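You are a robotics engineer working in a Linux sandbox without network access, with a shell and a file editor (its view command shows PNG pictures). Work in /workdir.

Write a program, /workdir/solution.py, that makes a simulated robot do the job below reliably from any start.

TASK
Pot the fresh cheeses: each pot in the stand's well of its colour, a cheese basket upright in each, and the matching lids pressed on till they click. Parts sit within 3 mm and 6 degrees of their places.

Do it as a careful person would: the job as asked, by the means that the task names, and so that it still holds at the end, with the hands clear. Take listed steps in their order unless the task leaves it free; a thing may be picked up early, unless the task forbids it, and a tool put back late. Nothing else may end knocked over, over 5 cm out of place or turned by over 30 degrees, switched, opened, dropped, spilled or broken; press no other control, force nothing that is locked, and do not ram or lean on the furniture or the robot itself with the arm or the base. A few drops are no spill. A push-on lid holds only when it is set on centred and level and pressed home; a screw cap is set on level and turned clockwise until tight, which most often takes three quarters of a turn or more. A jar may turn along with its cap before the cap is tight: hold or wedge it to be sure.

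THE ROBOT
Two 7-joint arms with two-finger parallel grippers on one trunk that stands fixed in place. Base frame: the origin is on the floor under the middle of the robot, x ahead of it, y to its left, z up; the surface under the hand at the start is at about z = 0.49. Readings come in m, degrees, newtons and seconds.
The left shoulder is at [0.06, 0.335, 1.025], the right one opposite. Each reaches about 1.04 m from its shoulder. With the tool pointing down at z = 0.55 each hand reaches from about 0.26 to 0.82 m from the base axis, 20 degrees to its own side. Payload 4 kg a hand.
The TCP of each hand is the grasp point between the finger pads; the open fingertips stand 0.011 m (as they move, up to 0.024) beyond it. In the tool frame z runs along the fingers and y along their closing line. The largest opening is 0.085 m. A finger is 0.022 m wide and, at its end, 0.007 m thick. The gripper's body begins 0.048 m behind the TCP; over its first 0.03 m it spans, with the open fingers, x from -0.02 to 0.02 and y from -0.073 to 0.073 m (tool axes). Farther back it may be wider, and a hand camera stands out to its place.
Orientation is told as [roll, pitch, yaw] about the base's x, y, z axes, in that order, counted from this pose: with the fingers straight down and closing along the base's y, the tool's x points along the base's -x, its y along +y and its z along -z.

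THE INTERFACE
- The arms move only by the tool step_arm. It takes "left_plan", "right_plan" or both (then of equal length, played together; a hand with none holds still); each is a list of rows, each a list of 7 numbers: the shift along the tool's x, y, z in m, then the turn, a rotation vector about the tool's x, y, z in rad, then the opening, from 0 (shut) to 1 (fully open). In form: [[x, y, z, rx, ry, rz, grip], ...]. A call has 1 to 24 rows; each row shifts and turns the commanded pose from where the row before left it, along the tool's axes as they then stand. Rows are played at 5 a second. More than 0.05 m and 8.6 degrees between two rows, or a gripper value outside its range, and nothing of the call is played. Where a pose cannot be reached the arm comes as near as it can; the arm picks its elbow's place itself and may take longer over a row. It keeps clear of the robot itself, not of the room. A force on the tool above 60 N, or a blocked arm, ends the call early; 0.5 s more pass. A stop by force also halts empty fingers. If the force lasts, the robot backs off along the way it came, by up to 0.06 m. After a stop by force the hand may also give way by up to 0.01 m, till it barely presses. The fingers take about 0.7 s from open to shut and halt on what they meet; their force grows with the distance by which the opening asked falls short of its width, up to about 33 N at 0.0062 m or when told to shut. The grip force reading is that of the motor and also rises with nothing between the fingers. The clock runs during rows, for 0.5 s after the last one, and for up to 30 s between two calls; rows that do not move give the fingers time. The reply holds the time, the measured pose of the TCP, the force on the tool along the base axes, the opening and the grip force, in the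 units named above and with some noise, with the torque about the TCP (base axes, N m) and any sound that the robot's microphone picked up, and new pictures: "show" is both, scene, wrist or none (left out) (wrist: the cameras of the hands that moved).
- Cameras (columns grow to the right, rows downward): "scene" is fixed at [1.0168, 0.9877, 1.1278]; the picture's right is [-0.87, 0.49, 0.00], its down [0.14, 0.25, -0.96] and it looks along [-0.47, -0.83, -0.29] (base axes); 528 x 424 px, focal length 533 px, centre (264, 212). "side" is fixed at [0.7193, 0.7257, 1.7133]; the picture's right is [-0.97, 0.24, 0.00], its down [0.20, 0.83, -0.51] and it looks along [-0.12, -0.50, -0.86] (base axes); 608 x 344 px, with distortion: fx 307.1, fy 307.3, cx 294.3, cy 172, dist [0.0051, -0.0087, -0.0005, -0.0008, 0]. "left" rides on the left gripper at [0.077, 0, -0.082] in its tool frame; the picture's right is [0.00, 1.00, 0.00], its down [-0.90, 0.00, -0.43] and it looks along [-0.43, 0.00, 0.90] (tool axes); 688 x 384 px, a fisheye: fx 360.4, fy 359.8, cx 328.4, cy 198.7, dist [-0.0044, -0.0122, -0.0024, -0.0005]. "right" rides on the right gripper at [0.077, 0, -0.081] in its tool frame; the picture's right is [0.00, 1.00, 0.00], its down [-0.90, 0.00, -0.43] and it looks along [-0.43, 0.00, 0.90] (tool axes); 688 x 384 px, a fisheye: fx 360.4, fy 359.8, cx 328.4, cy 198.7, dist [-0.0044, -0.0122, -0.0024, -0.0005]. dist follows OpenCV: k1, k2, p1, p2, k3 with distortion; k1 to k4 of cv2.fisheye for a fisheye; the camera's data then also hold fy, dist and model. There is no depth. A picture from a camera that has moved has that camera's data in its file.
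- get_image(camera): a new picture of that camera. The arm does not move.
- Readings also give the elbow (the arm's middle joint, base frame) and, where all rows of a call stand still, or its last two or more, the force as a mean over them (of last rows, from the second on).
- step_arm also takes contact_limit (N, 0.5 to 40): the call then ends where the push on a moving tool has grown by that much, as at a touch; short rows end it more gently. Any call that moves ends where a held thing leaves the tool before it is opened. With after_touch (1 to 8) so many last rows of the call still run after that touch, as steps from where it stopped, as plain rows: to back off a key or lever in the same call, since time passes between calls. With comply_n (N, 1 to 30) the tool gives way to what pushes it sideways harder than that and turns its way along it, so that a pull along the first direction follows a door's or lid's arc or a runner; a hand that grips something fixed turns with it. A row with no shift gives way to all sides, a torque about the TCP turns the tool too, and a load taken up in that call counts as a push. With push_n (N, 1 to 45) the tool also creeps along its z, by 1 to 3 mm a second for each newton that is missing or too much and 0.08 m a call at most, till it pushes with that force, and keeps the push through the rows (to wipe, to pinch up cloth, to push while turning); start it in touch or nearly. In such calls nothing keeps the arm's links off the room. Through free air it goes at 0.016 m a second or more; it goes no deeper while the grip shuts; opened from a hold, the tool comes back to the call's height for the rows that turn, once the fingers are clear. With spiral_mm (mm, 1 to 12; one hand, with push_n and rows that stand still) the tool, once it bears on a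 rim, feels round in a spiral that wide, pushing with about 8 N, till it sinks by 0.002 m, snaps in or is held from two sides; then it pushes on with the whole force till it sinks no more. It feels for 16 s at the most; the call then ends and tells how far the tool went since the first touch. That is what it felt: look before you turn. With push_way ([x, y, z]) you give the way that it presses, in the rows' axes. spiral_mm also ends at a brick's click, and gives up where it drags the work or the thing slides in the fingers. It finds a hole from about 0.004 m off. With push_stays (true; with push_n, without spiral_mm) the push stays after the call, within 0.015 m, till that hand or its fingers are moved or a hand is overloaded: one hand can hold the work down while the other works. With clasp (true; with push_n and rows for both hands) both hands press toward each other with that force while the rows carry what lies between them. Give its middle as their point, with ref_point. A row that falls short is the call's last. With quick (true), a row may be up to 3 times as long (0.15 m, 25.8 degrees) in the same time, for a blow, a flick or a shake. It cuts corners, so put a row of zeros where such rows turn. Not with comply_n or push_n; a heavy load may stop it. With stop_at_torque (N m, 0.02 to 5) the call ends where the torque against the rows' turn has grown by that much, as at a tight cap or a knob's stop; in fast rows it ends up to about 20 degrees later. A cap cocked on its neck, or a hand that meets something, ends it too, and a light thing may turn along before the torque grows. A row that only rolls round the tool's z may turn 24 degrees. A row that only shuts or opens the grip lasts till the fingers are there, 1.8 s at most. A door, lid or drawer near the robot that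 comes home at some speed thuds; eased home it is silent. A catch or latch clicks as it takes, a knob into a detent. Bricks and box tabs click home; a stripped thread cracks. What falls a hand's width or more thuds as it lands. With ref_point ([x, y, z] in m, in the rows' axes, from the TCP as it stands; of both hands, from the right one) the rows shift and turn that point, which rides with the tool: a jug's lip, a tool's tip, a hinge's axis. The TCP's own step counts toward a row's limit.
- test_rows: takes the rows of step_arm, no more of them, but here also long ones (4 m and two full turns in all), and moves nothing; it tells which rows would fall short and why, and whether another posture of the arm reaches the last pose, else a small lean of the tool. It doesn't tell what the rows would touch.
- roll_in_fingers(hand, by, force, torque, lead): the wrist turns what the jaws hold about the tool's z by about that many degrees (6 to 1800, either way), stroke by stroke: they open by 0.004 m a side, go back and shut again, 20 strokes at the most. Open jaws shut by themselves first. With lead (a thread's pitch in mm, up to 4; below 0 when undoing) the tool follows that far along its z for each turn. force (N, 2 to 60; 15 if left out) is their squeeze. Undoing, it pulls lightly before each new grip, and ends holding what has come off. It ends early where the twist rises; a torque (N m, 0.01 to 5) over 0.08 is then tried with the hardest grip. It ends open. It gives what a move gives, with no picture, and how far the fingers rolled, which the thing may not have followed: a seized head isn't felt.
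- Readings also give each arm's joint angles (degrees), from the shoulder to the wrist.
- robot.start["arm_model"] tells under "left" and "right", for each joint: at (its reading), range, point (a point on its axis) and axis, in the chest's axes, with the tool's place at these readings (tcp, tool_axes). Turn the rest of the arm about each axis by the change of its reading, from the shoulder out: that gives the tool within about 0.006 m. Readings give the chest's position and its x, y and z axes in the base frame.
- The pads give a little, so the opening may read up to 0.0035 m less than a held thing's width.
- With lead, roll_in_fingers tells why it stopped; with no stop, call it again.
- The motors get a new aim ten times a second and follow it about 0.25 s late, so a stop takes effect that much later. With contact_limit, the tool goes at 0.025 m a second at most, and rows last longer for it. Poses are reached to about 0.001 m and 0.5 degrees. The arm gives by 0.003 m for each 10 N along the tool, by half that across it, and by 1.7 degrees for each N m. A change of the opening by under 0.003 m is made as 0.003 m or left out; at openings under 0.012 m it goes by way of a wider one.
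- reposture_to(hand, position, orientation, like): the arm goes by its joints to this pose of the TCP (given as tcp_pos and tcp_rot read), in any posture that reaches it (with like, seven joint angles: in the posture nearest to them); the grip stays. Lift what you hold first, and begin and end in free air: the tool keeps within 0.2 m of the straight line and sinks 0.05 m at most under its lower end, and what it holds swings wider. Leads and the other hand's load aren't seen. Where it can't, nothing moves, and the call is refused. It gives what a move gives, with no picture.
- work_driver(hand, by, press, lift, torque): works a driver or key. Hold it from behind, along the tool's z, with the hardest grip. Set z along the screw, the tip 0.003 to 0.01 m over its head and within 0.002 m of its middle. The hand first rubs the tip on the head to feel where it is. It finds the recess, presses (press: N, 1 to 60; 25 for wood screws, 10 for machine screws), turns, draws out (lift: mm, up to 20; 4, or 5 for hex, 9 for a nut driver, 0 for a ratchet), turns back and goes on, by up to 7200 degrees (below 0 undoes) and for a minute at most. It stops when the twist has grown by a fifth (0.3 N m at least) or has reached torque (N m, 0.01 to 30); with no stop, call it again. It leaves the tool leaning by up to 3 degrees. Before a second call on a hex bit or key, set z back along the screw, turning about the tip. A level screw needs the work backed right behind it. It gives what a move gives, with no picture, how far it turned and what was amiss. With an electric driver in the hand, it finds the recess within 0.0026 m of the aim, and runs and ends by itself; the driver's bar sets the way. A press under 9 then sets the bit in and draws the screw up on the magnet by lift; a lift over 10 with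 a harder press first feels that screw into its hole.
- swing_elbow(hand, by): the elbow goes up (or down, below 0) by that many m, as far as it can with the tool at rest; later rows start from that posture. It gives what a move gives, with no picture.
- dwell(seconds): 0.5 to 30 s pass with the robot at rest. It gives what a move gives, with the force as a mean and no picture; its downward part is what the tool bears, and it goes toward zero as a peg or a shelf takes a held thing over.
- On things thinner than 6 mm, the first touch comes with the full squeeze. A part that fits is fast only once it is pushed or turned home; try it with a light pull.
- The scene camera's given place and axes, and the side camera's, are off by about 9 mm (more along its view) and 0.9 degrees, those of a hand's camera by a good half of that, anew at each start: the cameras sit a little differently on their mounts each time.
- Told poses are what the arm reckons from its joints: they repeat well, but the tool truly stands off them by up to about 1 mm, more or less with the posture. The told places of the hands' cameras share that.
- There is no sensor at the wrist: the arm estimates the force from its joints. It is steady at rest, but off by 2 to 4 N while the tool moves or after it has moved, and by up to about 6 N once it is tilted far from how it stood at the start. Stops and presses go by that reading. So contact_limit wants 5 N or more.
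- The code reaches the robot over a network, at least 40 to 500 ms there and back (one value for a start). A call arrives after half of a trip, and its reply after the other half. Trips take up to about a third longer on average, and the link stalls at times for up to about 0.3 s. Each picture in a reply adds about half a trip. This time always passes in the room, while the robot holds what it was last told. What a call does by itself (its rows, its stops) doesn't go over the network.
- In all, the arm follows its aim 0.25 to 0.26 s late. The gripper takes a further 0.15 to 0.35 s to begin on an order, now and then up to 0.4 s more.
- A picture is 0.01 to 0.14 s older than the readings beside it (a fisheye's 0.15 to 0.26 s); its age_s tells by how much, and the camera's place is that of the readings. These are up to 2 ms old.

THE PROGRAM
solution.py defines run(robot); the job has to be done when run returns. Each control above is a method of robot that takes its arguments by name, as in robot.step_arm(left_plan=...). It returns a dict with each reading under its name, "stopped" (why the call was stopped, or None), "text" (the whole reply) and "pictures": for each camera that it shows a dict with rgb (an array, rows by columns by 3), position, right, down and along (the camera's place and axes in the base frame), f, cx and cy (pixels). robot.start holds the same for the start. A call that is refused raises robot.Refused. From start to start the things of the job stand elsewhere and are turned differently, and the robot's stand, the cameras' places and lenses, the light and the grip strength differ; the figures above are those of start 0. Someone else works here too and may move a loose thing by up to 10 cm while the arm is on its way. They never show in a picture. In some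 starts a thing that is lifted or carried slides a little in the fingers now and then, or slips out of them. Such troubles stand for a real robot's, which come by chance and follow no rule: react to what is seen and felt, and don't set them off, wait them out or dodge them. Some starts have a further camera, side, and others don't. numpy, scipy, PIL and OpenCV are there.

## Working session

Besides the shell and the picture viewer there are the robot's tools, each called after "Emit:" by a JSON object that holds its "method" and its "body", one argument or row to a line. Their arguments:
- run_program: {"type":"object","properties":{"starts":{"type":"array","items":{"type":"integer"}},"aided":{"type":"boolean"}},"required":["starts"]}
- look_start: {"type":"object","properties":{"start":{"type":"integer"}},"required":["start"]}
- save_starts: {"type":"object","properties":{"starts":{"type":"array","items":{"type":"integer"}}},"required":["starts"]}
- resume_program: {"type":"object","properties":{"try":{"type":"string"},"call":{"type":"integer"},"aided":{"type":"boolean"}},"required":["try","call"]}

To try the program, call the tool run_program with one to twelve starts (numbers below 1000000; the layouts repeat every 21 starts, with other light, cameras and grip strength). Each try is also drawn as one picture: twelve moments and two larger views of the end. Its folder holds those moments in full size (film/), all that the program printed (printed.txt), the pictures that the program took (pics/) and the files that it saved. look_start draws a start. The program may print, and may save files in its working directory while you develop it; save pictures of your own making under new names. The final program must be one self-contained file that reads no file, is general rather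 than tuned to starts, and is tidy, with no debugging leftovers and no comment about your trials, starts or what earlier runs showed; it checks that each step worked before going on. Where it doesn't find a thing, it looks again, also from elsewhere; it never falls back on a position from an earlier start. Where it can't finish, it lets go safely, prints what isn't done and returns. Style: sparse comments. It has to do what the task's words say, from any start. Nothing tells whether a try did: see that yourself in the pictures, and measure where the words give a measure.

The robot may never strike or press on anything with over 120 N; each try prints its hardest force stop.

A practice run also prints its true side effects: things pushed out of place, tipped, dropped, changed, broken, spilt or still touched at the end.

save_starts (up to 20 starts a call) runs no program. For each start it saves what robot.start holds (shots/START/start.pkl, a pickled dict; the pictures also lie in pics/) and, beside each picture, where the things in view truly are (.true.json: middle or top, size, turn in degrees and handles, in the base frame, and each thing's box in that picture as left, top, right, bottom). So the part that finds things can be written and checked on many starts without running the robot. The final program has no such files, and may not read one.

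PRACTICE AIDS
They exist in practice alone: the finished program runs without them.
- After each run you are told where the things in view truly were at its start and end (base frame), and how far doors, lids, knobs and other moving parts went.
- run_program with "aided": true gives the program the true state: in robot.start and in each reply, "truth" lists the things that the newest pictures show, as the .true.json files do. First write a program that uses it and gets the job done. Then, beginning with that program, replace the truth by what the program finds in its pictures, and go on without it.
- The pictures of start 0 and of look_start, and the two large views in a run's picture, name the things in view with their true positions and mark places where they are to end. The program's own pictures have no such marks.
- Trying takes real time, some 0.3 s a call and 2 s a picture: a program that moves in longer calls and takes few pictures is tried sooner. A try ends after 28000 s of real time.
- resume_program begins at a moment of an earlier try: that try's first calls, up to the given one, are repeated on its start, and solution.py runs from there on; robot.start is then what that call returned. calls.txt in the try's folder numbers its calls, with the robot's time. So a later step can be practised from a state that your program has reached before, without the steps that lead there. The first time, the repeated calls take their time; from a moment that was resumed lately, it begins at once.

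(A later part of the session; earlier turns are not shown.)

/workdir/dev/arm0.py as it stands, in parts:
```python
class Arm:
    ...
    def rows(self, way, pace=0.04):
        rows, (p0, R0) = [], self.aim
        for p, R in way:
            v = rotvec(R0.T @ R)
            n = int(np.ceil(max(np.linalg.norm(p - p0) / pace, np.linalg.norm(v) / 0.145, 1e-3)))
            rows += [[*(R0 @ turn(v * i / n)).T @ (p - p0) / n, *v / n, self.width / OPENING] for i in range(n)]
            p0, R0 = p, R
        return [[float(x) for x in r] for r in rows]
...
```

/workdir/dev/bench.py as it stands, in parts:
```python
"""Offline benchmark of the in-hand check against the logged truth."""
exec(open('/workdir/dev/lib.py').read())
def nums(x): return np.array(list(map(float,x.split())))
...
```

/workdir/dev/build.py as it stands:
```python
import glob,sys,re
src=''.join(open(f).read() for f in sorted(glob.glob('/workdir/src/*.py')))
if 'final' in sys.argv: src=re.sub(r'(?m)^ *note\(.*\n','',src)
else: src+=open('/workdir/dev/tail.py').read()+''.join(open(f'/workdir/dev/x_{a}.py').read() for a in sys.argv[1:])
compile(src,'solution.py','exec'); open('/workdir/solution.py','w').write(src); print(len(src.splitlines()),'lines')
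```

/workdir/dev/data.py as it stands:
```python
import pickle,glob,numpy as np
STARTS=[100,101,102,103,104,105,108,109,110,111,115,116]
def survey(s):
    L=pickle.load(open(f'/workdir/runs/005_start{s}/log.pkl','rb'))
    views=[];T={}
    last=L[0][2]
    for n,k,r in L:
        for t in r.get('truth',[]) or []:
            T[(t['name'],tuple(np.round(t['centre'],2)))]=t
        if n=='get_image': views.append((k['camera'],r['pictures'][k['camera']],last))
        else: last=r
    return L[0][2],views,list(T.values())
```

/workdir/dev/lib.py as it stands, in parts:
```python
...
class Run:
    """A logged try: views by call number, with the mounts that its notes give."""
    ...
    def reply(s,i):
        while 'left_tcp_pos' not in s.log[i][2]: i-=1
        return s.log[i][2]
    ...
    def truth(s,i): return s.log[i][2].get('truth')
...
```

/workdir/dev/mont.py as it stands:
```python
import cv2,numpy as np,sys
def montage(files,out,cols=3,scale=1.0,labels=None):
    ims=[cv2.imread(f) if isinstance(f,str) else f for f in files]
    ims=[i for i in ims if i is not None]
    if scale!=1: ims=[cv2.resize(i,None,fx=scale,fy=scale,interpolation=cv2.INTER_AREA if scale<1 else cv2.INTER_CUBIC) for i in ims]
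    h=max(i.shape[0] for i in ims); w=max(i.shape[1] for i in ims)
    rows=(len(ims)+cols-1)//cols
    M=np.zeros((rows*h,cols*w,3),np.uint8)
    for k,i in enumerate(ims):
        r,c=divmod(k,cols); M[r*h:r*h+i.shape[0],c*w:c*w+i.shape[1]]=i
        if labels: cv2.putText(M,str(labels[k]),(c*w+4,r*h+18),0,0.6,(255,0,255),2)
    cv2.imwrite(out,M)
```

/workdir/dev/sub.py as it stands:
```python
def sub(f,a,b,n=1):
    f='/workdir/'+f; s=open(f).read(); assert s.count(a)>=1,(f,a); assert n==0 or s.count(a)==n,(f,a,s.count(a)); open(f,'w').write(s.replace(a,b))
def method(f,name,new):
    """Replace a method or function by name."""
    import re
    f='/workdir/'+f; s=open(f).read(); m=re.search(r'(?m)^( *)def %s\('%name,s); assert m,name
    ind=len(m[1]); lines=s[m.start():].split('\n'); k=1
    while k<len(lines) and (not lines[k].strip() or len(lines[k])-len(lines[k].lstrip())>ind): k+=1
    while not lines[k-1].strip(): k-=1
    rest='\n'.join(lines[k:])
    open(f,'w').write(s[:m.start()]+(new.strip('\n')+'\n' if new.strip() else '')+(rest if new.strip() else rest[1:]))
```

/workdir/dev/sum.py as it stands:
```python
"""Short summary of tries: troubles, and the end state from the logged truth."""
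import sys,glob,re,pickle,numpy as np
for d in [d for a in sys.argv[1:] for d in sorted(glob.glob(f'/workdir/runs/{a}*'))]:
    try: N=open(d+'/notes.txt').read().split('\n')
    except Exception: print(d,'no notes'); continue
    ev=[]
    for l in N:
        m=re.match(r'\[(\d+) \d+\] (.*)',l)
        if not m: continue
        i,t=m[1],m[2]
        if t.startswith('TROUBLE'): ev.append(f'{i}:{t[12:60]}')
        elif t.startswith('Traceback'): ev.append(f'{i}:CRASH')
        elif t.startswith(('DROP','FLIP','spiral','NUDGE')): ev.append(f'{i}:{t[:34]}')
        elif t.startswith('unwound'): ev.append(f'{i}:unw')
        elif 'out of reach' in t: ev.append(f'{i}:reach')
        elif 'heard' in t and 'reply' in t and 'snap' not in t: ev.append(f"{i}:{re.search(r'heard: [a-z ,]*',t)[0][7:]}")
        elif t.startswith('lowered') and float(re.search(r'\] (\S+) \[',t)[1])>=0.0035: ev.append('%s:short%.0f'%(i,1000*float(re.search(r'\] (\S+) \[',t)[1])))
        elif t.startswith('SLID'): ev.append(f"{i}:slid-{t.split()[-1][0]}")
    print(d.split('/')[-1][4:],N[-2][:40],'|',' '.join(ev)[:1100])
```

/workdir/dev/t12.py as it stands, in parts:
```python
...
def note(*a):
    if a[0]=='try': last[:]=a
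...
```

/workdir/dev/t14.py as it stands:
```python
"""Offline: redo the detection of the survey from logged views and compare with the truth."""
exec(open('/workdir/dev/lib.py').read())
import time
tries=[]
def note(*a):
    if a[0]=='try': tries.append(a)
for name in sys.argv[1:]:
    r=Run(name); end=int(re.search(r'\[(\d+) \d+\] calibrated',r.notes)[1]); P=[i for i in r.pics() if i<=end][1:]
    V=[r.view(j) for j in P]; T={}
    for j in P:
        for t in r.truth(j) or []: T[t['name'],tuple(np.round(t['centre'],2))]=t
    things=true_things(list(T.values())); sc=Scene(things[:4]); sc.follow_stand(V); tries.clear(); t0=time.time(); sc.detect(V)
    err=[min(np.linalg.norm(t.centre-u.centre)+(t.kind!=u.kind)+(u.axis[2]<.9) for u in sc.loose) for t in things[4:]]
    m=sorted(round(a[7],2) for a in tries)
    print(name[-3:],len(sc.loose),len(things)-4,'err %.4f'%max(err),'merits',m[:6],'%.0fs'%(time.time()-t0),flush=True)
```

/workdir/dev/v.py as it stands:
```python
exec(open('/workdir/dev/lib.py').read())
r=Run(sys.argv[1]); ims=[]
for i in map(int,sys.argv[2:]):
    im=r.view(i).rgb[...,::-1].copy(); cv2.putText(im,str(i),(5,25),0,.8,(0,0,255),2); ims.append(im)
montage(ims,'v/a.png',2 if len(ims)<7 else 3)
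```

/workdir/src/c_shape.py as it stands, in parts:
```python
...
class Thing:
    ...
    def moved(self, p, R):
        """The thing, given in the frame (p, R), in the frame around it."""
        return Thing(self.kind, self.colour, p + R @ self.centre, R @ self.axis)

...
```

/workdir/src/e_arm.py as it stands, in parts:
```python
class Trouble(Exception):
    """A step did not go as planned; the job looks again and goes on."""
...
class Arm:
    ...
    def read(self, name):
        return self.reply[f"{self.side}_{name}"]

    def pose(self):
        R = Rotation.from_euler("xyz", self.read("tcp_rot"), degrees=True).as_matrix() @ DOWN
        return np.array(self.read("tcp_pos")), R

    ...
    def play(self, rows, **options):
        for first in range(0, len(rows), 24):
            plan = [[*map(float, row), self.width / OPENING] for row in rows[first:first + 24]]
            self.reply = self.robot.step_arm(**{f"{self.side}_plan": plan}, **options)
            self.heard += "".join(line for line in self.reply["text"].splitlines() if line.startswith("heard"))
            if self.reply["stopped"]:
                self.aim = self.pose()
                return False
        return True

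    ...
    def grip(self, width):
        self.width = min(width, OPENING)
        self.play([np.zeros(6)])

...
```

```bash
cd /workdir && cat >> dev/t14.py <<'EOF'
    for t,e in zip(things[4:],err):
        if e>.004: print('   missed',t,t.centre)
    for u in sc.loose:
        if min(np.linalg.norm(t.centre-u.centre)+(t.kind!=u.kind)+(u.axis[2]<.9) for t in things[4:])>.004: print('   phantom',u,u.centre,u.axis,[round(float(a[7]),2) for a in tries if a[4] is u])
EOF
sed -i 's/m=sorted(round(a\[7\],2)/m=sorted(round(float(a[7]),2)/' dev/t14.py
(python3 dev/t14.py 009_start270 009_start252 009_start266 > v/o1.txt & python3 dev/t14.py 008_start216 009_start263 009_start259 > v/o2.txt; wait); cat v/o1.txt v/o2.txt
```

```text
270 12 12 err 0.2540 merits [0.0, 0.58, 0.65, 0.76, 0.79, 0.8] 17s
   missed red pot [0.458 0.25  0.797]
   missed basket [ 0.596 -0.314  0.792]
   phantom red pot [0.458 0.248 0.798] [-0.997  0.001  0.074] [0.82]
   phantom basket [ 0.595 -0.313  0.792] [ 0.023 -1.     0.   ] [0.58]
252 12 12 err 0.3257 merits [0.68, 0.69, 0.78, 0.78, 0.8, 0.8] 15s
   missed yellow pot [0.794 0.322 0.798]
   phantom yellow pot [0.793 0.323 0.798] [ 0.994 -0.074  0.074] [0.68]
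266 12 12 err 0.2662 merits [0.76, 0.77, 0.78, 0.81, 0.82, 0.83] 17s
   missed basket [0.86  0.398 0.792]
   phantom basket [0.86  0.397 0.792] [ 0.999 -0.054  0.   ] [0.76]
216 12 12 err 0.1335 merits [0.46, 0.64, 0.66, 0.72, 0.78, 0.82] 16s
   missed green pot [0.795 0.145 0.797]
   phantom green pot [0.792 0.146 0.798] [-0.997 -0.022  0.074] [0.46]
263 12 12 err 0.1510 merits [0.44, 0.54, 0.73, 0.77, 0.77, 0.81] 16s
   missed green pot [0.798 0.181 0.797]
   phantom green pot [0.797 0.182 0.798] [-0.994  0.077  0.074] [0.44]
259 12 12 err 0.2799 merits [0.72, 0.73, 0.73, 0.75, 0.79, 0.82] 16s
   missed basket [0.807 0.162 0.792]
   phantom basket [0.807 0.161 0.792] [0.999 0.051 0.   ] [0.79]
```

```bash
cd /workdir && cat > dev/x_drop.py <<'EOF'

# test: let the load go at a random row of some carries
_rng = np.random.default_rng(); _state = dict(left=None, done=0)
_play = Arm.play
def play(self, rows, **options):
    if not self.held: _state['left'] = None
    elif _state['left'] is None:
        _state['left'] = int(_rng.integers(1, 26)) if _rng.random() < 0.3 and _state['done'] < 4 else 10 ** 6
    if self.held and not options and _state['left'] < len(rows):
        k = _state['left']; _state['left'] = 10 ** 6; _state['done'] += 1
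        if k: _play(self, rows[:k])
        w = self.width; note('DROP', self.held.kind, self.held.moved(*self.pose()).centre.round(2))
        self.grip(w + 0.024); self.width = w
        return _play(self, [*rows[k:], *np.zeros((3, 6))])
    if self.held: _state['left'] -= len(rows) * (not options)
    return _play(self, rows, **options)
Arm.play = play
EOF
python3 - <<'EOF'
exec(open('/workdir/dev/sub.py').read())
sub('src/e_arm.py','''            self.reply = self.robot.step_arm(**{f"{self.side}_plan": plan}, **options)
''','''            try:
                self.reply = self.robot.step_arm(**{f"{self.side}_plan": plan}, **options)
            except self.robot.Refused as refusal:
                self.aim = self.pose()
                raise Trouble(f"a move of the {self.side} arm was refused: {refusal}") from refusal
''')
EOF
python3 dev/build.py drop
```

```text
1421 lines
```

Emit:
{"method": "run_program", "body": {
  "starts": [264,273,275,277,279,281,283,286],
  "aided": true
}}

```text
start 264: the program ran to its end; ended at 679 s after 374 calls; force stops 0; side effects: none; picture: runs/011_start264/film.png
truly, at the start (base frame, m): pot stand middle [0.61, 0.23, 0.798], turned -90.0 degrees; red cheese pot middle [0.452, 0.382, 0.809], turned -138.0 degrees; cheese basket middle [0.504, 0.559, 0.813], turned 86.0 degrees; blue cheese pot middle [0.545, 0.075, 0.809], turned -90.0 degrees; cheese basket middle [0.484, -0.107, 0.813], turned 25.0 degrees; green cheese pot middle [0.793, 0.17, 0.797], turned -70.0 degrees; cheese basket middle [0.734, -0.082, 0.813], turned -147.0 degrees; yellow cheese pot middle [0.612, 0.385, 0.809], turned 54.0 degrees; cheese basket middle [0.747, 0.401, 0.813], turned -88.0 degrees; red pot lid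 middle [0.612, -0.067, 0.795], turned -179.0 degrees; blue pot lid middle [0.671, 0.608, 0.795], turned 124.0 degrees; green pot lid middle [0.462, 0.481, 0.795], turned -64.0 degrees; yellow pot lid middle [0.597, -0.17, 0.79], turned 56.0 degrees; black work board middle [0.6, 0.23, 0.777], turned -90.0 degrees
truly, at the end (base frame, m): pot stand middle [0.61, 0.23, 0.798], turned -90.0 degrees; red cheese pot middle [0.565, 0.278, 0.823], turned -20.0 degrees; cheese basket middle [0.565, 0.276, 0.831], turned 85.0 degrees; blue cheese pot middle [0.565, 0.182, 0.823], turned -39.0 degrees; cheese basket middle [0.658, 0.277, 0.831], turned -33.0 degrees; green cheese pot middle [0.657, 0.277, 0.823], turned 124.0 degrees; cheese basket middle [0.656, 0.181, 0.831], turned -157.0 degrees; yellow cheese pot middle [0.656, 0.182, 0.823], turned -42.0 degrees; cheese basket middle [0.566, 0.181, 0.831], turned -118.0 degrees; red pot lid middle [0.565, 0.278, 0.853], turned -180.0 degrees; blue pot lid middle [0.565, 0.182, 0.853], turned -26.0 degrees; green pot lid middle [0.657, 0.277, 0.853], turned -53.0 degrees; yellow pot lid middle [0.656, 0.182, 0.853], turned 17.0 degrees; black work board middle [0.6, 0.23, 0.777], turned -90.0 degrees
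All four cheeses are potted.

start 273: the program ran to its end; ended at 735 s after 413 calls; force stops 0; side effects: none; picture: runs/011_start273/film.png
truly, at the start (base frame, m): pot stand middle [0.61, 0.18, 0.798], turned -90.0 degrees; red cheese pot middle [0.457, 0.245, 0.809], turned 94.0 degrees; cheese basket middle [0.562, 0.424, 0.813], turned -109.0 degrees; blue cheese pot middle [0.545, 0.025, 0.809], turned -90.0 degrees; cheese basket middle [0.558, -0.065, 0.813], turned 93.0 degrees; green cheese pot middle [0.66, 0.025, 0.809], turned -90.0 degrees; cheese basket middle [0.74, -0.178, 0.813], turned 95.0 degrees; yellow cheese pot middle [0.794, 0.322, 0.798], turned 87.0 degrees; cheese basket middle [0.636, 0.357, 0.813], turned -80.0 degrees; red pot lid middle [0.694, -0.071, 0.795], turned 131.0 degrees; blue pot lid middle [0.729, 0.569, 0.791], turned 140.0 degrees; green pot lid middle [0.451, 0.421, 0.795], turned -30.0 degrees; yellow pot lid middle [0.533, -0.188, 0.795], turned 20.0 degrees; black work board middle [0.6, 0.18, 0.777], turned -90.0 degrees
truly, at the end (base frame, m): pot stand middle [0.61, 0.18, 0.798], turned -90.0 degrees; red cheese pot middle [0.564, 0.228, 0.823], turned 93.0 degrees; cheese basket middle [0.565, 0.228, 0.831], turned -106.0 degrees; blue cheese pot middle [0.565, 0.132, 0.823], turned -31.0 degrees; cheese basket middle [0.656, 0.131, 0.831], turned 34.0 degrees; green cheese pot middle [0.657, 0.227, 0.823], turned 174.0 degrees; cheese basket middle [0.657, 0.227, 0.831], turned 85.0 degrees; yellow cheese pot middle [0.656, 0.131, 0.823], turned 65.0 degrees; cheese basket middle [0.565, 0.133, 0.831], turned -140.0 degrees; red pot lid middle [0.564, 0.228, 0.853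], turned 111.0 degrees; blue pot lid middle [0.565, 0.132, 0.853], turned 1.0 degrees; green pot lid middle [0.657, 0.227, 0.853], turned 51.0 degrees; yellow pot lid middle [0.656, 0.131, 0.853], turned 40.0 degrees
All four cheeses are potted.

start 275: the program ran to its end; ended at 656 s after 437 calls; force stops 0; side effects: cheese basket was dropped, not set down; picture: runs/011_start275/film.png
truly, at the start (base frame, m): pot stand middle [0.658, 0.123, 0.798], turned -90.0 degrees; red cheese pot middle [0.593, 0.278, 0.809], turned -90.0 degrees; cheese basket middle [0.566, 0.361, 0.813], turned 31.0 degrees; blue cheese pot middle [0.593, -0.032, 0.809], turned -90.0 degrees; cheese basket middle [0.639, -0.11, 0.813], turned 104.0 degrees; green cheese pot middle [0.797, 0.029, 0.809], turned 10.0 degrees; cheese basket middle [0.68, -0.175, 0.813], turned -4.0 degrees; yellow cheese pot middle [0.69, 0.318, 0.809], turned 48.0 degrees; cheese basket middle [0.793, 0.281, 0.813], turned 3.0 degrees; red pot lid middle [0.69, -0.269, 0.792], turned 155.0 degrees; blue pot lid middle [0.7, 0.418, 0.795], turned 102.0 degrees; green pot lid middle [0.526, 0.446, 0.795], turned -11.0 degrees; yellow pot lid middle [0.526, -0.177, 0.795], turned 148.0 degrees
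truly, at the end (base frame, m): pot stand middle [0.658, 0.123, 0.798], turned -90.0 degrees; red cheese pot middle [0.613, 0.171, 0.823], turned -121.0 degrees; cheese basket middle [0.706, 0.171, 0.831], turned -31.0 degrees; blue cheese pot middle [0.613, 0.075, 0.823], turned -120.0 degrees; cheese basket middle [0.613, 0.171, 0.831], turned 85.0 degrees; green cheese pot middle [0.705, 0.171, 0.823], turned -63.0 degrees; cheese basket middle [0.705, 0.076, 0.831], turned 132.0 degrees; yellow cheese pot middle [0.705, 0.075, 0.823], turned 30.0 degrees; cheese basket middle [0.613, 0.076, 0.831], turned -56.0 degrees; red pot lid middle [0.613, 0.171, 0.853], turned 122.0 degrees; blue pot lid middle [0.613, 0.075, 0.853], turned 102.0 degrees; green pot lid middle [0.705, 0.171, 0.853], turned -11.0 degrees; yellow pot lid middle [0.705, 0.075, 0.853], turned 177.0 degrees
All four cheeses are potted.

start 277: the program ran to its end; ended at 839 s after 425 calls; force stops 0; side effects: none; picture: runs/011_start277/film.png
truly, at the start (base frame, m): pot stand middle [0.591, 0.183, 0.798], turned -73.0 degrees; red cheese pot middle [0.484, 0.399, 0.809], turned 16.0 degrees; cheese basket middle [0.706, 0.493, 0.813], turned -165.0 degrees; blue cheese pot middle [0.545, 0.025, 0.809], turned -90.0 degrees; cheese basket middle [0.513, -0.117, 0.813], turned 156.0 degrees; green cheese pot middle [0.769, 0.138, 0.803], turned 115.0 degrees; cheese basket middle [0.612, -0.085, 0.813], turned 92.0 degrees; yellow cheese pot middle [0.655, 0.39, 0.809], turned -21.0 degrees; cheese basket middle [0.808, 0.279, 0.792], turned -87.0 degrees; red pot lid middle [0.686, -0.185, 0.795], turned 163.0 degrees; blue pot lid middle [0.609, 0.546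, 0.795], turned -15.0 degrees; green pot lid middle [0.499, 0.5, 0.795], turned -94.0 degrees; yellow pot lid middle [0.516, -0.226, 0.789], turned -72.0 degrees; black work board middle [0.6, 0.18, 0.777], turned -90.0 degrees
truly, at the end (base frame, m): pot stand middle [0.591, 0.183, 0.798], turned -73.0 degrees; red cheese pot middle [0.535, 0.216, 0.823], turned 6.0 degrees; cheese basket middle [0.624, 0.241, 0.831], turned 164.0 degrees; blue cheese pot middle [0.562, 0.123, 0.823], turned -179.0 degrees; cheese basket middle [0.65, 0.15, 0.831], turned 95.0 degrees; green cheese pot middle [0.623, 0.242, 0.823], turned 6.0 degrees; cheese basket middle [0.563, 0.123, 0.831], turned 133.0 degrees; yellow cheese pot middle [0.65, 0.15, 0.823], turned -26.0 degrees; cheese basket middle [0.536, 0.215, 0.831], turned 146.0 degrees; red pot lid middle [0.535, 0.216, 0.853], turned -107.0 degrees; blue pot lid middle [0.562, 0.123, 0.853], turned -65.0 degrees; green pot lid middle [0.623, 0.242, 0.853], turned -144.0 degrees; yellow pot lid middle [0.65, 0.15, 0.853], turned -155.0 degrees
All four cheeses are potted.

start 279: the program ran to its end; ended at 628 s after 392 calls; force stops 0; side effects: none; picture: runs/011_start279/film.png
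truly, at the start (base frame, m): pot stand middle [0.61, 0.23, 0.798], turned -90.0 degrees; red cheese pot middle [0.429, 0.326, 0.802], turned -13.0 degrees; cheese basket middle [0.545, 0.47, 0.813], turned -90.0 degrees; blue cheese pot middle [0.533, 0.046, 0.809], turned 66.0 degrees; cheese basket middle [0.527, -0.189, 0.799], turned 116.0 degrees; green cheese pot middle [0.795, 0.145, 0.797], turned -88.0 degrees; cheese basket middle [0.626, -0.026, 0.813], turned 134.0 degrees; yellow cheese pot middle [0.77, 0.275, 0.803], turned -42.0 degrees; cheese basket middle [0.681, 0.456, 0.813], turned 0.0 degrees; red pot lid middle [0.723, -0.107, 0.795], turned 142.0 degrees; blue pot lid middle [0.614, 0.593, 0.795], turned -73.0 degrees; green pot lid middle [0.508, 0.548, 0.795], turned -149.0 degrees; yellow pot lid middle [0.514, -0.09, 0.795], turned -21.0 degrees; black work board middle [0.6, 0.23, 0.777], turned -90.0 degrees
truly, at the end (base frame, m): pot stand middle [0.61, 0.23, 0.798], turned -90.0 degrees; red cheese pot middle [0.565, 0.278, 0.823], turned 78.0 degrees; cheese basket middle [0.565, 0.278, 0.831], turned -150.0 degrees; blue cheese pot middle [0.563, 0.182, 0.823], turned -24.0 degrees; cheese basket middle [0.657, 0.278, 0.831], turned 128.0 degrees; green cheese pot middle [0.657, 0.278, 0.823], turned -59.0 degrees; cheese basket middle [0.658, 0.182, 0.831], turned 132.0 degrees; yellow cheese pot middle [0.657, 0.181, 0.823], turned 145.0 degrees; cheese basket middle [0.563, 0.182, 0.831], turned -61.0 degrees; red pot lid middle [0.565, 0.278, 0.853], turned 125.0 degrees; blue pot lid middle [0.563, 0.182, 0.853], turned -75.0 degrees; green pot lid middle [0.657, 0.278, 0.853], turned 151.0 degrees; yellow pot lid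 middle [0.657, 0.181, 0.853], turned -81.0 degrees; black work board middle [0.6, 0.23, 0.777], turned -90.0 degrees
All four cheeses are potted.

start 281: the program ran to its end; ended at 985 s after 464 calls; force stops 0; side effects: none; picture: runs/011_start281/film.png
truly, at the start (base frame, m): pot stand middle [0.66, 0.13, 0.798], turned -90.0 degrees; red cheese pot middle [0.566, 0.283, 0.809], turned -45.0 degrees; cheese basket middle [0.515, 0.44, 0.813], turned -142.0 degrees; blue cheese pot middle [0.595, -0.025, 0.809], turned -90.0 degrees; cheese basket middle [0.613, -0.106, 0.813], turned 73.0 degrees; green cheese pot middle [0.754, -0.028, 0.809], turned -40.0 degrees; cheese basket middle [0.731, -0.114, 0.813], turned -24.0 degrees; yellow cheese pot middle [0.774, 0.281, 0.809], turned 16.0 degrees; cheese basket middle [0.756, 0.357, 0.813], turned -87.0 degrees; red pot lid middle [0.739, -0.214, 0.795], turned -71.0 degrees; blue pot lid middle [0.773, 0.522, 0.791], turned -149.0 degrees; green pot lid middle [0.683, 0.517, 0.793], turned -176.0 degrees; yellow pot lid middle [0.564, -0.277, 0.789], turned -20.0 degrees; black work board middle [0.65, 0.13, 0.777], turned -90.0 degrees
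truly, at the end (base frame, m): pot stand middle [0.66, 0.13, 0.798], turned -90.0 degrees; red cheese pot middle [0.615, 0.178, 0.823], turned -135.0 degrees; cheese basket middle [0.707, 0.178, 0.831], turned -125.0 degrees; blue cheese pot middle [0.615, 0.082, 0.823], turned 21.0 degrees; cheese basket middle [0.615, 0.081, 0.831], turned 161.0 degrees; green cheese pot middle [0.707, 0.178, 0.823], turned -99.0 degrees; cheese basket middle [0.708, 0.082, 0.831], turned 28.0 degrees; yellow cheese pot middle [0.707, 0.082, 0.823], turned -25.0 degrees; cheese basket middle [0.615, 0.178, 0.831], turned -161.0 degrees; red pot lid middle [0.615, 0.178, 0.853], turned 72.0 degrees; blue pot lid middle [0.615, 0.082, 0.853], turned 170.0 degrees; green pot lid middle [0.707, 0.178, 0.853], turned 103.0 degrees; yellow pot lid middle [0.707, 0.082, 0.853], turned -13.0 degrees
All four cheeses are potted.

start 283: the program ran to its end; ended at 727 s after 431 calls; force stops 0; side effects: none; picture: runs/011_start283/film.png
truly, at the start (base frame, m): pot stand middle [0.61, 0.23, 0.798], turned -90.0 degrees; red cheese pot middle [0.403, 0.332, 0.797], turned -80.0 degrees; cheese basket middle [0.522, 0.491, 0.813], turned -7.0 degrees; blue cheese pot middle [0.529, 0.042, 0.809], turned 167.0 degrees; cheese basket middle [0.547, -0.082, 0.813], turned 83.0 degrees; green cheese pot middle [0.77, 0.171, 0.803], turned 114.0 degrees; cheese basket middle [0.73, -0.048, 0.813], turned -87.0 degrees; yellow cheese pot middle [0.636, 0.507, 0.809], turned -65.0 degrees; cheese basket middle [0.813, 0.423, 0.792], turned 91.0 degrees; red pot lid middle [0.728, -0.125, 0.795], turned -158.0 degrees; blue pot lid middle [0.69, 0.603, 0.795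], turned -53.0 degrees; green pot lid middle [0.54, 0.558, 0.795], turned 180.0 degrees; yellow pot lid middle [0.524, -0.17, 0.79], turned 10.0 degrees; black work board middle [0.6, 0.23, 0.777], turned -90.0 degrees
truly, at the end (base frame, m): pot stand middle [0.61, 0.23, 0.798], turned -90.0 degrees; red cheese pot middle [0.565, 0.277, 0.823], turned 58.0 degrees; cheese basket middle [0.565, 0.181, 0.831], turned -68.0 degrees; blue cheese pot middle [0.565, 0.181, 0.823], turned 6.0 degrees; cheese basket middle [0.656, 0.276, 0.831], turned 21.0 degrees; green cheese pot middle [0.657, 0.277, 0.823], turned 84.0 degrees; cheese basket middle [0.657, 0.18, 0.831], turned -95.0 degrees; yellow cheese pot middle [0.657, 0.181, 0.823], turned -48.0 degrees; cheese basket middle [0.565, 0.278, 0.831], turned 162.0 degrees; red pot lid middle [0.565, 0.277, 0.853], turned -98.0 degrees; blue pot lid middle [0.565, 0.181, 0.853], turned -153.0 degrees; green pot lid middle [0.657, 0.277, 0.853], turned 120.0 degrees; yellow pot lid middle [0.657, 0.181, 0.853], turned 81.0 degrees; black work board middle [0.6, 0.23, 0.777], turned -90.0 degrees
All four cheeses are potted.

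start 286: the program ran to its end; ended at 910 s after 487 calls; force stops 0; side effects: cheese basket on the floor; picture: runs/011_start286/film.png
truly, at the start (base frame, m): pot stand middle [0.66, 0.23, 0.798], turned -90.0 degrees; red cheese pot middle [0.544, 0.382, 0.809], turned 1.0 degrees; cheese basket middle [0.624, 0.558, 0.813], turned 8.0 degrees; blue cheese pot middle [0.595, 0.075, 0.809], turned -90.0 degrees; cheese basket middle [0.595, -0.01, 0.813], turned -90.0 degrees; green cheese pot middle [0.797, 0.074, 0.809], turned -92.0 degrees; cheese basket middle [0.71, -0.01, 0.813], turned -90.0 degrees; yellow cheese pot middle [0.672, 0.387, 0.809], turned -106.0 degrees; cheese basket middle [0.752, 0.462, 0.813], turned -174.0 degrees; red pot lid middle [0.726, -0.079, 0.795], turned -91.0 degrees; blue pot lid middle [0.78, 0.612, 0.791], turned 34.0 degrees; green pot lid middle [0.488, 0.501, 0.792], turned 120.0 degrees; yellow pot lid middle [0.611, -0.131, 0.795], turned 19.0 degrees; black work board middle [0.65, 0.23, 0.777], turned -90.0 degrees
truly, at the end (base frame, m): pot stand middle [0.66, 0.23, 0.798], turned -90.0 degrees; red cheese pot middle [0.613, 0.278, 0.823], turned 66.0 degrees; cheese basket middle [0.707, 0.182, 0.831], turned -68.0 degrees; blue cheese pot middle [0.615, 0.182, 0.823], turned 21.0 degrees; cheese basket middle [0.615, 0.182, 0.831], turned -15.0 degrees; green cheese pot middle [0.706, 0.278, 0.823], turned -22.0 degrees; cheese basket middle [1.222, -0.566, 0.022], turned -178.0 degrees; yellow cheese pot middle [0.707, 0.182, 0.823], turned 173.0 degrees; cheese basket middle [0.613, 0.278, 0.831], turned 117.0 degrees; red pot lid middle [0.613, 0.278, 0.853], turned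 -133.0 degrees; blue pot lid middle [0.615, 0.182, 0.853], turned -84.0 degrees; green pot lid middle [0.488, 0.501, 0.792], turned 120.0 degrees; yellow pot lid middle [0.707, 0.182, 0.853], turned -2.0 degrees
Not done: no basket at the green well; no lid at the green well
```

```bash
cd /workdir; python3 dev/sum.py 011
```

```text
start264 [374 679] real 1061 cpu 57 | 44:DROP pot [0.62 0.18 0.92] 47:yellow pot slipped out of the fingers 64:DROP pot [0.62 0.18 0.92] 67:yellow pot slipped out of the fingers 135:DROP pot [0.46 0.01 0.93] 136:thud 138:green pot slipped out of the fingers 148:unw 157:DROP pot [0.53 0.28 0.92] 158:thud 160:red pot slipped out of the fingers 216:slid-b 344:short6 345:spiral [ 0.0007 -0.0007  0.0004] s 367:unw
start273 [413 735] real 1117 cpu 97 | 44:DROP pot [0.65 0.11 0.92] 47:green pot slipped out of the fingers 115:DROP pot [0.76 0.3  0.92] 116:thud 118:yellow pot slipped out of the fingers 174:DROP basket [0.56 0.42 0.86] 178:basket slipped out of the fingers 196:basket is not where it was 271:slid-b 368:DROP lid [0.62 0.33 0.92] 369:thud 371:blue lid slipped out of the fingers
start275 [437 656] real 1027 cpu 63 | 39:red pot is not where it was 59:slid-p 177:DROP basket [ 0.66 -0.16  0.92] 178:thud 181:basket slipped out of the fingers 197:right arm was stopped: stopped in row 5 (right h 214:DROP basket [ 0.53 -0.21  0.92] 217:basket slipped out of the fingers 235:DROP basket [0.46 0.07 0.92] 236:thud 239:right arm fell short 249:basket is not where it was 259:basket is not where it was 277:DROP basket [0.52 0.02 0.91] 278:thud 280:basket slipped out of the fingers 300:slid-b
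start277 [425 838] real 1321 cpu 82 | 65:short4 93:DROP pot [0.66 0.39 0.92] 94:thud 97:yellow pot slipped out of the fingers 113:DROP pot [0.66 0.39 0.89] 117:yellow pot slipped out of the fingers 354:DROP lid [ 0.52 -0.26  0.91] 355:thud 357:yellow lid slipped out of the fingers 373:unw 383:unw
start279 [392 628] real 1005 cpu 80 | 77:DROP pot [0.6  0.1  0.92] 78:thud 80:green pot slipped out of the fingers 131:DROP pot [ 0.38 -0.06  0.92] 132:thud 134:yellow pot slipped out of the fingers 288:DROP lid [0.67 0.   0.91] 291:red lid slipped out of the fingers 333:DROP lid [0.61 0.59 0.81] 337:blue lid slipped out of the fingers
start281 [464 985] real 1400 cpu 102 | 167:thud 167:left arm was stopped: stopped in row 6 (left han 195:DROP basket [0.71 0.18 0.84] 209:DROP lid [0.64 0.05 0.92] 212:red lid slipped out of the fingers 230:slid-l 236:red lid did not stay where it was put 255:slid-l 337:DROP lid [0.77 0.52 0.8 ] 341:blue lid slipped out of the fingers 365:DROP lid [0.67 0.07 0.92] 368:yellow lid slipped out of the fingers 372:unw
start283 [431 726] real 1143 cpu 67 | 60:DROP pot [0.54 0.1  0.92] 61:thud 63:blue pot slipped out of the fingers 102:DROP pot [0.42 0.33 0.92] 103:thud 106:red pot slipped out of the fingers 151:slid-p 153:DROP pot [0.66 0.18 0.85] 156:slid-p 171:DROP pot [ 0.38 -0.    0.88] 175:green pot slipped out of the fingers 288:unw 364:thing new lies next to the blue lid
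start286 [487 910] real 1395 cpu 194 | 39:yellow pot is not where it was 124:DROP basket [0.67 0.08 0.92] 125:thud 127:basket slipped out of the fingers 144:DROP basket [ 0.49 -0.05  0.92] 145:thud 146:thud 147:basket slipped out of the fingers 169:left arm was stopped: stopped in row 5 (left han 192:DROP basket [0.6  0.09 0.92] 193:thud 196:basket slipped out of the fingers 270:DROP basket [0.65 0.44 0.92] 271:thud 273:basket slipped out of the fingers 301:basket is not where it was 317:unw 399:slid-l 402:short4 403:spiral [-0.0044  0.0012  0.0017] s
```

```bash
cd /workdir && show(){ awk -v a=$2 -v b=$3 '{ if (match($0,/^\[[0-9]+/)) n=substr($0,2,RLENGTH-1)+0; if (n>=a && n<=b) print substr($0,1,230)}' runs/$1/notes.txt | grep -v "update\|seated" ; echo; }; show 011_start275 195 199; show 011_start275 233 262;  show 011_start281 165 168; show 011_start286 167 170; declare -f show > dev/show.sh
```

```text
[195 295] around basket [ 0.0135 -0.0004  0.027 ] [-0.7046  0.0001 -0.7096] [-0.0006 -0.0002  0.0008] [-0.0131 -0.0014  0.0133] 0.8024
[197 298]    reply ['stopped in row 5 (right hand): the held thing left the tool; the commanded pose is now the measured one']
[197 298] TROUBLE the right arm was stopped: stopped in row 5 (right hand): the held thing left the tool; the commanded pose is now the measured one

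[233 354] put basket [0.44   0.1    0.7914] [ 0.5   -0.866  0.   ] 7.6404 None
[235 357] load basket [ 0.0007  0.0002 -0.0016] [ 0.0114 -0.0001  0.0374] 0.4039 0.0432 [ 0.006  -0.      0.0075] [-0.9645 -0.      0.2639]
[235 357] DROP basket [0.46 0.07 0.92]
[236 359]    reply ['heard: thud']
[239 363] TROUBLE the right arm fell short
[247 377] stand [ 0.0003 -0.0003  0.    ] 0.7995 531.0000
[247 377] try white 1 [0.4641 0.0617 0.8033] basket [0.4633 0.0607 0.7903] [-0.4326  0.9008 -0.0366] 0.8164 (np.float64(0.819288425859296), 256)
[247 377] pick basket 5.3871
[249 381] confirm basket [-0.001   0.0009  0.    ] 0.4130 86
[249 381] TROUBLE the basket is not where it was
[257 394] stand [0.0001 0.0004 0.    ] 0.7954 497.0000
[257 394] pick basket 7.3861
[259 398] confirm basket [-0.001   0.0007  0.    ] 0.4126 86
[259 398] TROUBLE the basket is not where it was

[166 351] put basket [0.7067 0.1779 0.8309] [0. 0. 1.] 0.0000 green well
[167 353]    reply ['heard: thud', 'stopped in row 6 (left hand): the held thing left the tool; the commanded pose is now the measured one']
[167 353] TROUBLE the left arm was stopped: stopped in row 6 (left hand): the held thing left the tool; the commanded pose is now the measured one

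[167 289] around basket [-0.0002 -0.0003  0.0321] [-0.0017  0.0052 -1.    ] [-0.0002  0.0003  0.0003] [0.0017 0.0009 0.    ] 0.9613
[169 292]    reply ['stopped in row 5 (left hand): the held thing left the tool; the commanded pose is now the measured one']
[169 292] TROUBLE the left arm was stopped: stopped in row 5 (left hand): the held thing left the tool; the commanded pose is now the measured one
```

```bash
cd /workdir && . dev/show.sh 2>/dev/null; show(){ awk -v a=$2 -v b=$3 '{ if (match($0,/^\[[0-9]+/)) n=substr($0,2,RLENGTH-1)+0; if (n>=a && n<=b) print substr($0,1,200)}' runs/$1/notes.txt | grep -v "update" ; echo; }; show 011_start281 207 262; show 011_start286 396 410
```

```text
[208 434] put red lid [0.6149 0.1789 0.8524] [0. 0. 1.] 0.8273 red well
[209 437] DROP lid [0.64 0.05 0.92]
[212 441] TROUBLE the red lid slipped out of the fingers
[220 457] stand [ 0.0001 -0.0006  0.    ] 0.8008 931.0000
[220 457] try red 1 [ 0.7065 -0.0019  0.8039] red lid [ 0.7071 -0.0019  0.7999] [0.001  0.0644 0.9979] 0.7787 (np.float64(0.80759239533255), 188)
[220 457] seated basket [-0.0002 -0.0001  0.    ] 0.6680 109 free [-0.0009  0.0001  0.0023] 1.4603 0.7061
[220 457] seated basket [0.0002 0.0009 0.    ] 0.8907 109 free [-0.0003  0.0019  0.0013] 2.6927 0.8892
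[220 457] seated basket [0.0004 0.     0.    ] 0.9028 86 free [ 0.0006 -0.0004  0.0016] 1.5152 0.9332
[220 457] seated basket [0.0004 0.0008 0.    ] 0.8630 99 free [-0.0003  0.0003  0.0017] 0.1145 0.9049
[220 457] pick red lid 8.5982
[222 463] confirm red lid [-0.0003 -0.0014  0.    ] 0.8220 62
[224 466] confirm red lid [0.     0.0004 0.    ] 0.8907 62
[226 469] around red lid [-0.0049 -0.0006  0.0183] [-0.8625  0.0026  0.506 ] [ 0.     -0.0001  0.0006] [-0.0014  0.0001 -0.0024] 0.9095
[228 474] put red lid [ 0.56   -0.08    0.8135] [ 0.1736 -0.9848  0.    ] 7.6713 None
[230 478] load red lid [-0.0009  0.0002  0.0055] [0.0752 0.     0.1111] 0.7799 0.0591 [-0.0049 -0.      0.0183] [-0.8625  0.      0.506 ]
[230 478] SLID red lid
[232 481] load red lid [-0.      0.     -0.0006] [-0.0016  0.0001 -0.0021] 0.7809 0.0591 [-0.0058  0.0002  0.0238] [-0.7871  0.      0.6169]
[233 483] lowered [-0.0006  0.0005 -0.    ] -0.0003 [-0.2, 1.6, 2.7] False 
[236 487] confirm red lid [-0.0035  0.0132  0.    ] 0.2314 62
[236 487] TROUBLE the red lid did not stay where it was put
[244 504] stand [-0.0002 -0.0001  0.    ] 0.7940 595.0000
[244 504] try red 1 [ 0.5662 -0.1231  0.8039] red lid [ 0.5676 -0.1247  0.7985] [-0.0114  0.0648  0.9978] 0.7868 (np.float64(0.7868271406186133), 171)
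[244 504] seated basket [-0.0002  0.      0.    ] 0.7090 107 free [-0.0003 -0.0002  0.0002] 0.6528 0.7001
[244 504] seated basket [0.0001 0.002  0.    ] 0.9099 33 free [0.0007 0.0005 0.0017] 0.5848 0.9183
[244 504] seated basket [ 0.0012 -0.0002  0.    ] 0.8772 46 free [ 0.001  -0.0002  0.0009] 0.7961 0.9099
[244 504] seated basket [0. 0. 0.] 0.0000 0 free [0. 0. 0.] 0.0001 0.0000
[244 504] pick red lid 8.9538
[247 516] confirm red lid [-0.0015  0.0001  0.    ] 0.9206 62
[249 519] confirm red lid [-0.0001  0.0002  0.    ] 0.9340 62
[251 523] around red lid [-0.0051  0.0002  0.0192] [-0.7083 -0.0012  0.7059] [ 0.0001 -0.0003 -0.0004] [0.0025 0.0002 0.0025] 0.9374
[253 527] put red lid [ 0.56   -0.08    0.8135] [0.6428 0.766  0.    ] 8.3619 None
[255 531] load red lid [ 0.0022  0.0003 -0.0007] [-0.0557 -0.0001 -0.0602] 0.8956 0.0588 [-0.0051  0.      0.0192] [-0.7083 -0.      0.7059]
[255 531] SLID red lid
[257 534] load red lid [-0.      0.0002  0.    ] [ 0.0046 -0.0002  0.0054] 0.8965 0.0588 [-0.0029  0.0003  0.0185] [-0.7638 -0.0001  0.6455]
[258 537] lowered [-0.      0.0008 -0.    ] 0.0009 [-3.0, -0.1, 5.3] False 
[261 540] confirm red lid [-0.0018 -0.0036  0.    ] 0.7599 62
[261 540] pick red lid 5.0437

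[397 736] put red lid [0.6147 0.2773 0.8517] [0. 0. 1.] 0.8182 red well
[399 740] load red lid [-0.0048  0.0004 -0.0019] [0.0064 0.0003 0.0024] 0.8273 0.0584 [-0.0006  0.      0.0143] [ 0.3404  0.     -0.9403]
[399 740] SLID red lid
[399 740] stand [-0.0005  0.0002  0.    ] 0.8230 223.0000
[401 742] load red lid [-0.0004 -0.0003 -0.0004] [ 0.0075 -0.0002  0.0029] 0.8163 0.0584 [-0.0054  0.0004  0.0124] [ 0.3468  0.0003 -0.9379]
[401 742] near 0.6371 214.0000
[402 744]    reply ["stopped in row 5 (left hand): the force on the tool changed by as much as was asked; the commanded pose now lies on the row's line, as far along as th"]
[402 744] lowered [ 0.0005  0.0006 -0.    ] 0.0044 [-0.1, -1.4, -0.9] True 
[403 752]    reply ['the left tool went since the first touch: [-0.005, 0.0014, 0.0008]', 'stopped in row 8 (left hand): it sank and bears again, or is held from two sides; the commanded pose is now t
[403 752] spiral [-0.0044  0.0012  0.0017] stopped in row 8 (left hand): it sank and bears again, or is held from two sides; the commanded pose is now the measured one
[404 752] load red lid [ 0.     -0.     -0.0004] [0.0046 0.0007 0.0018] 0.8234 0.0584 [-0.0054  0.0004  0.0124] [ 0.3468  0.0003 -0.9379]
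[407 755] stand [ 0.0003 -0.001   0.    ] 0.7574 255.0000
[407 755] seated red lid [-0.0012  0.0008  0.    ] 0.8803 48 free [-0.0012  0.0007  0.0008] 0.6133 0.8777
[409 758] stand [-0.0008  0.0015  0.    ] 0.7830 227.0000
[409 758] seated red lid [-0.0026  0.0006  0.    ] 0.8395 34 free [-0.0019  0.0002  0.0021] 2.7725 0.8558
```

```bash
cd /workdir && cat dev/bench.py | head -60; cat > dev/q5.py <<'EOF'
exec(open('/workdir/dev/lib.py').read())
r=Run('011_start286')
for i in range(392,410):
    T=r.truth(i) or []
    a=r.arms['left']; a.reply=r.reply(i); p,R=a.pose()
    for t in T:
        if t['name']=='red pot lid': print(i,r.log[i][0],np.array(t['centre']),'in tool',((np.array(t['centre'])-p)@R*1000).round(1),[np.array(u['centre']) for u in T if u['name']=='red cheese pot'])
EOF
python3 dev/q5.py; python3 dev/v.py 011_start275 249 259
```

```text
"""Offline benchmark of the in-hand check against the logged truth."""
exec(open('/workdir/dev/lib.py').read())
def nums(x): return np.array(list(map(float,x.split())))
def cases(name):
    r=Run(name)
    for l in r.notes.split('\n'):
        m=re.match(r'\[(\d+) \d+\] (around|load) ([a-z ]+) \[(.*?)\] \[(.*?)\] (.*)',l)
        if not m: continue
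        i=int(m[1]); a=r.arms[r.log[i][1]['camera']]; a.reply=r.reply(i); p,R=a.pose()
        nm=m[3].split(); kind,col=nm[-1],(nm[0] if len(nm)>1 else 'white')
        T=[t for t in r.truth(i) or [] if (kind in t['name'] and (kind=='basket' or col in t['name']) and 'stand' not in t['name'])]
        if not T: continue
        t=min(T,key=lambda t:np.linalg.norm(t['centre']-p)); c=(t['centre']-p)@R
        if m[2]=='around':
            k=[nums(x) for x in re.findall(r'\[(.*?)\]',m[6])]; bias=k[0],k[1]; continue
        k=re.match(r'(\S+) (\S+) \[(.*?)\] \[(.*?)\]',m[6]); held=Thing(kind,col,nums(k[3]),nums(k[4]))
        yield r,i,held,bias,c,t,R
if __name__=='__main__':
  n=0
  for name in sys.argv[1:]:
    for r,i,held,bias,c,t,R in cases(name):
        j=Job.__new__(Job); j.scene=true_scene(r,i); v=r.view(i)
        j.scene.seated=[s for s in j.scene.seated if s.truth is not t and s.truth['name']!=t['name']]
        exp=Thing(held.kind,held.colour,held.centre+bias[0],unit(held.axis+bias[1]))
        seen,sc,bf=j.in_fingers(v,exp); O=j.scene.wells+j.scene.seated
        flagged=seen.apart(exp)>=0.0022 and sc>max(bf+.2,.35)
        est=Thing(held.kind,held.colour,seen.centre-bias[0],unit(seen.axis-bias[1])) if flagged else held
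        err=(est.centre-c)*1000; tl=angle(R@est.axis,UP); n+=1
        if flagged or abs(err[[0,2]]).max()>2 or abs(tl-t['tilt'])>3.5:
            print(name[9:],i,held.kind,'FLAG' if flagged else '','true move',np.round((c-held.centre)*1000,1),'err',np.round(err,1),'tilt %.0f/%s'%(tl,t['tilt']),'sc %.2f'%sc,'n',exp.moved(*v.tool).match([v],O)[1],seen.moved(*v.tool).match([v],O)[1])
  print(n)
392 step_arm [ 0.726 -0.079  0.795] in tool [-0.7 -0.1 60.5] [array([0.614, 0.277, 0.823])]
393 get_image [ 0.726 -0.079  0.795] in tool [-0.7 -0.1 60.5] [array([0.614, 0.277, 0.823])]
394 step_arm [ 0.726 -0.079  0.795] in tool [-0.2 -0.3 14.1] [array([0.614, 0.277, 0.823])]
395 get_image [ 0.726 -0.079  0.795] in tool [-0.2 -0.3 14.1] [array([0.614, 0.277, 0.823])]
396 step_arm [ 0.726 -0.08   0.795] in tool [ 0.1  0.3 14.6] [array([0.614, 0.277, 0.823])]
397 step_arm [ 0.709 -0.07   0.906] in tool [ 0.5  0.1 14.5] [array([0.614, 0.277, 0.823])]
398 step_arm [0.607 0.317 0.923] in tool [-4.8  0.2 11.3] [array([0.614, 0.277, 0.823])]
399 get_image [0.607 0.317 0.923] in tool [-4.8  0.2 11.3] [array([0.614, 0.277, 0.823])]
400 step_arm [0.615 0.277 0.88 ] in tool [-5.  -0.6 11.5] [array([0.614, 0.277, 0.823])]
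401 get_image [0.615 0.277 0.88 ] in tool [-5.  -0.6 11.5] [array([0.614, 0.277, 0.823])]
402 step_arm [0.615 0.277 0.857] in tool [-4.4  0.3 11.8] [array([0.615, 0.277, 0.823])]
403 step_arm [0.611 0.278 0.854] in tool [-4.6 -0.1 12.1] [array([0.612, 0.278, 0.823])]
404 get_image [0.611 0.278 0.854] in tool [-4.6 -0.1 12.1] [array([0.612, 0.278, 0.823])]
405 step_arm [0.612 0.278 0.854] in tool [-4.5 -1.2 12.1] [array([0.612, 0.278, 0.823])]
406 step_arm [0.612 0.278 0.854] in tool [ -4.8  -1.2 112.5] [array([0.612, 0.278, 0.823])]
407 get_image [0.612 0.278 0.854] in tool [ -4.8  -1.2 112.5] [array([0.612, 0.278, 0.823])]
408 step_arm [0.612 0.278 0.854] in tool [ -2.3  -0.1 132.7] [array([0.612, 0.278, 0.823])]
409 get_image [0.612 0.278 0.854] in tool [ -2.3  -0.1 132.7] [array([0.612, 0.278, 0.823])]
```

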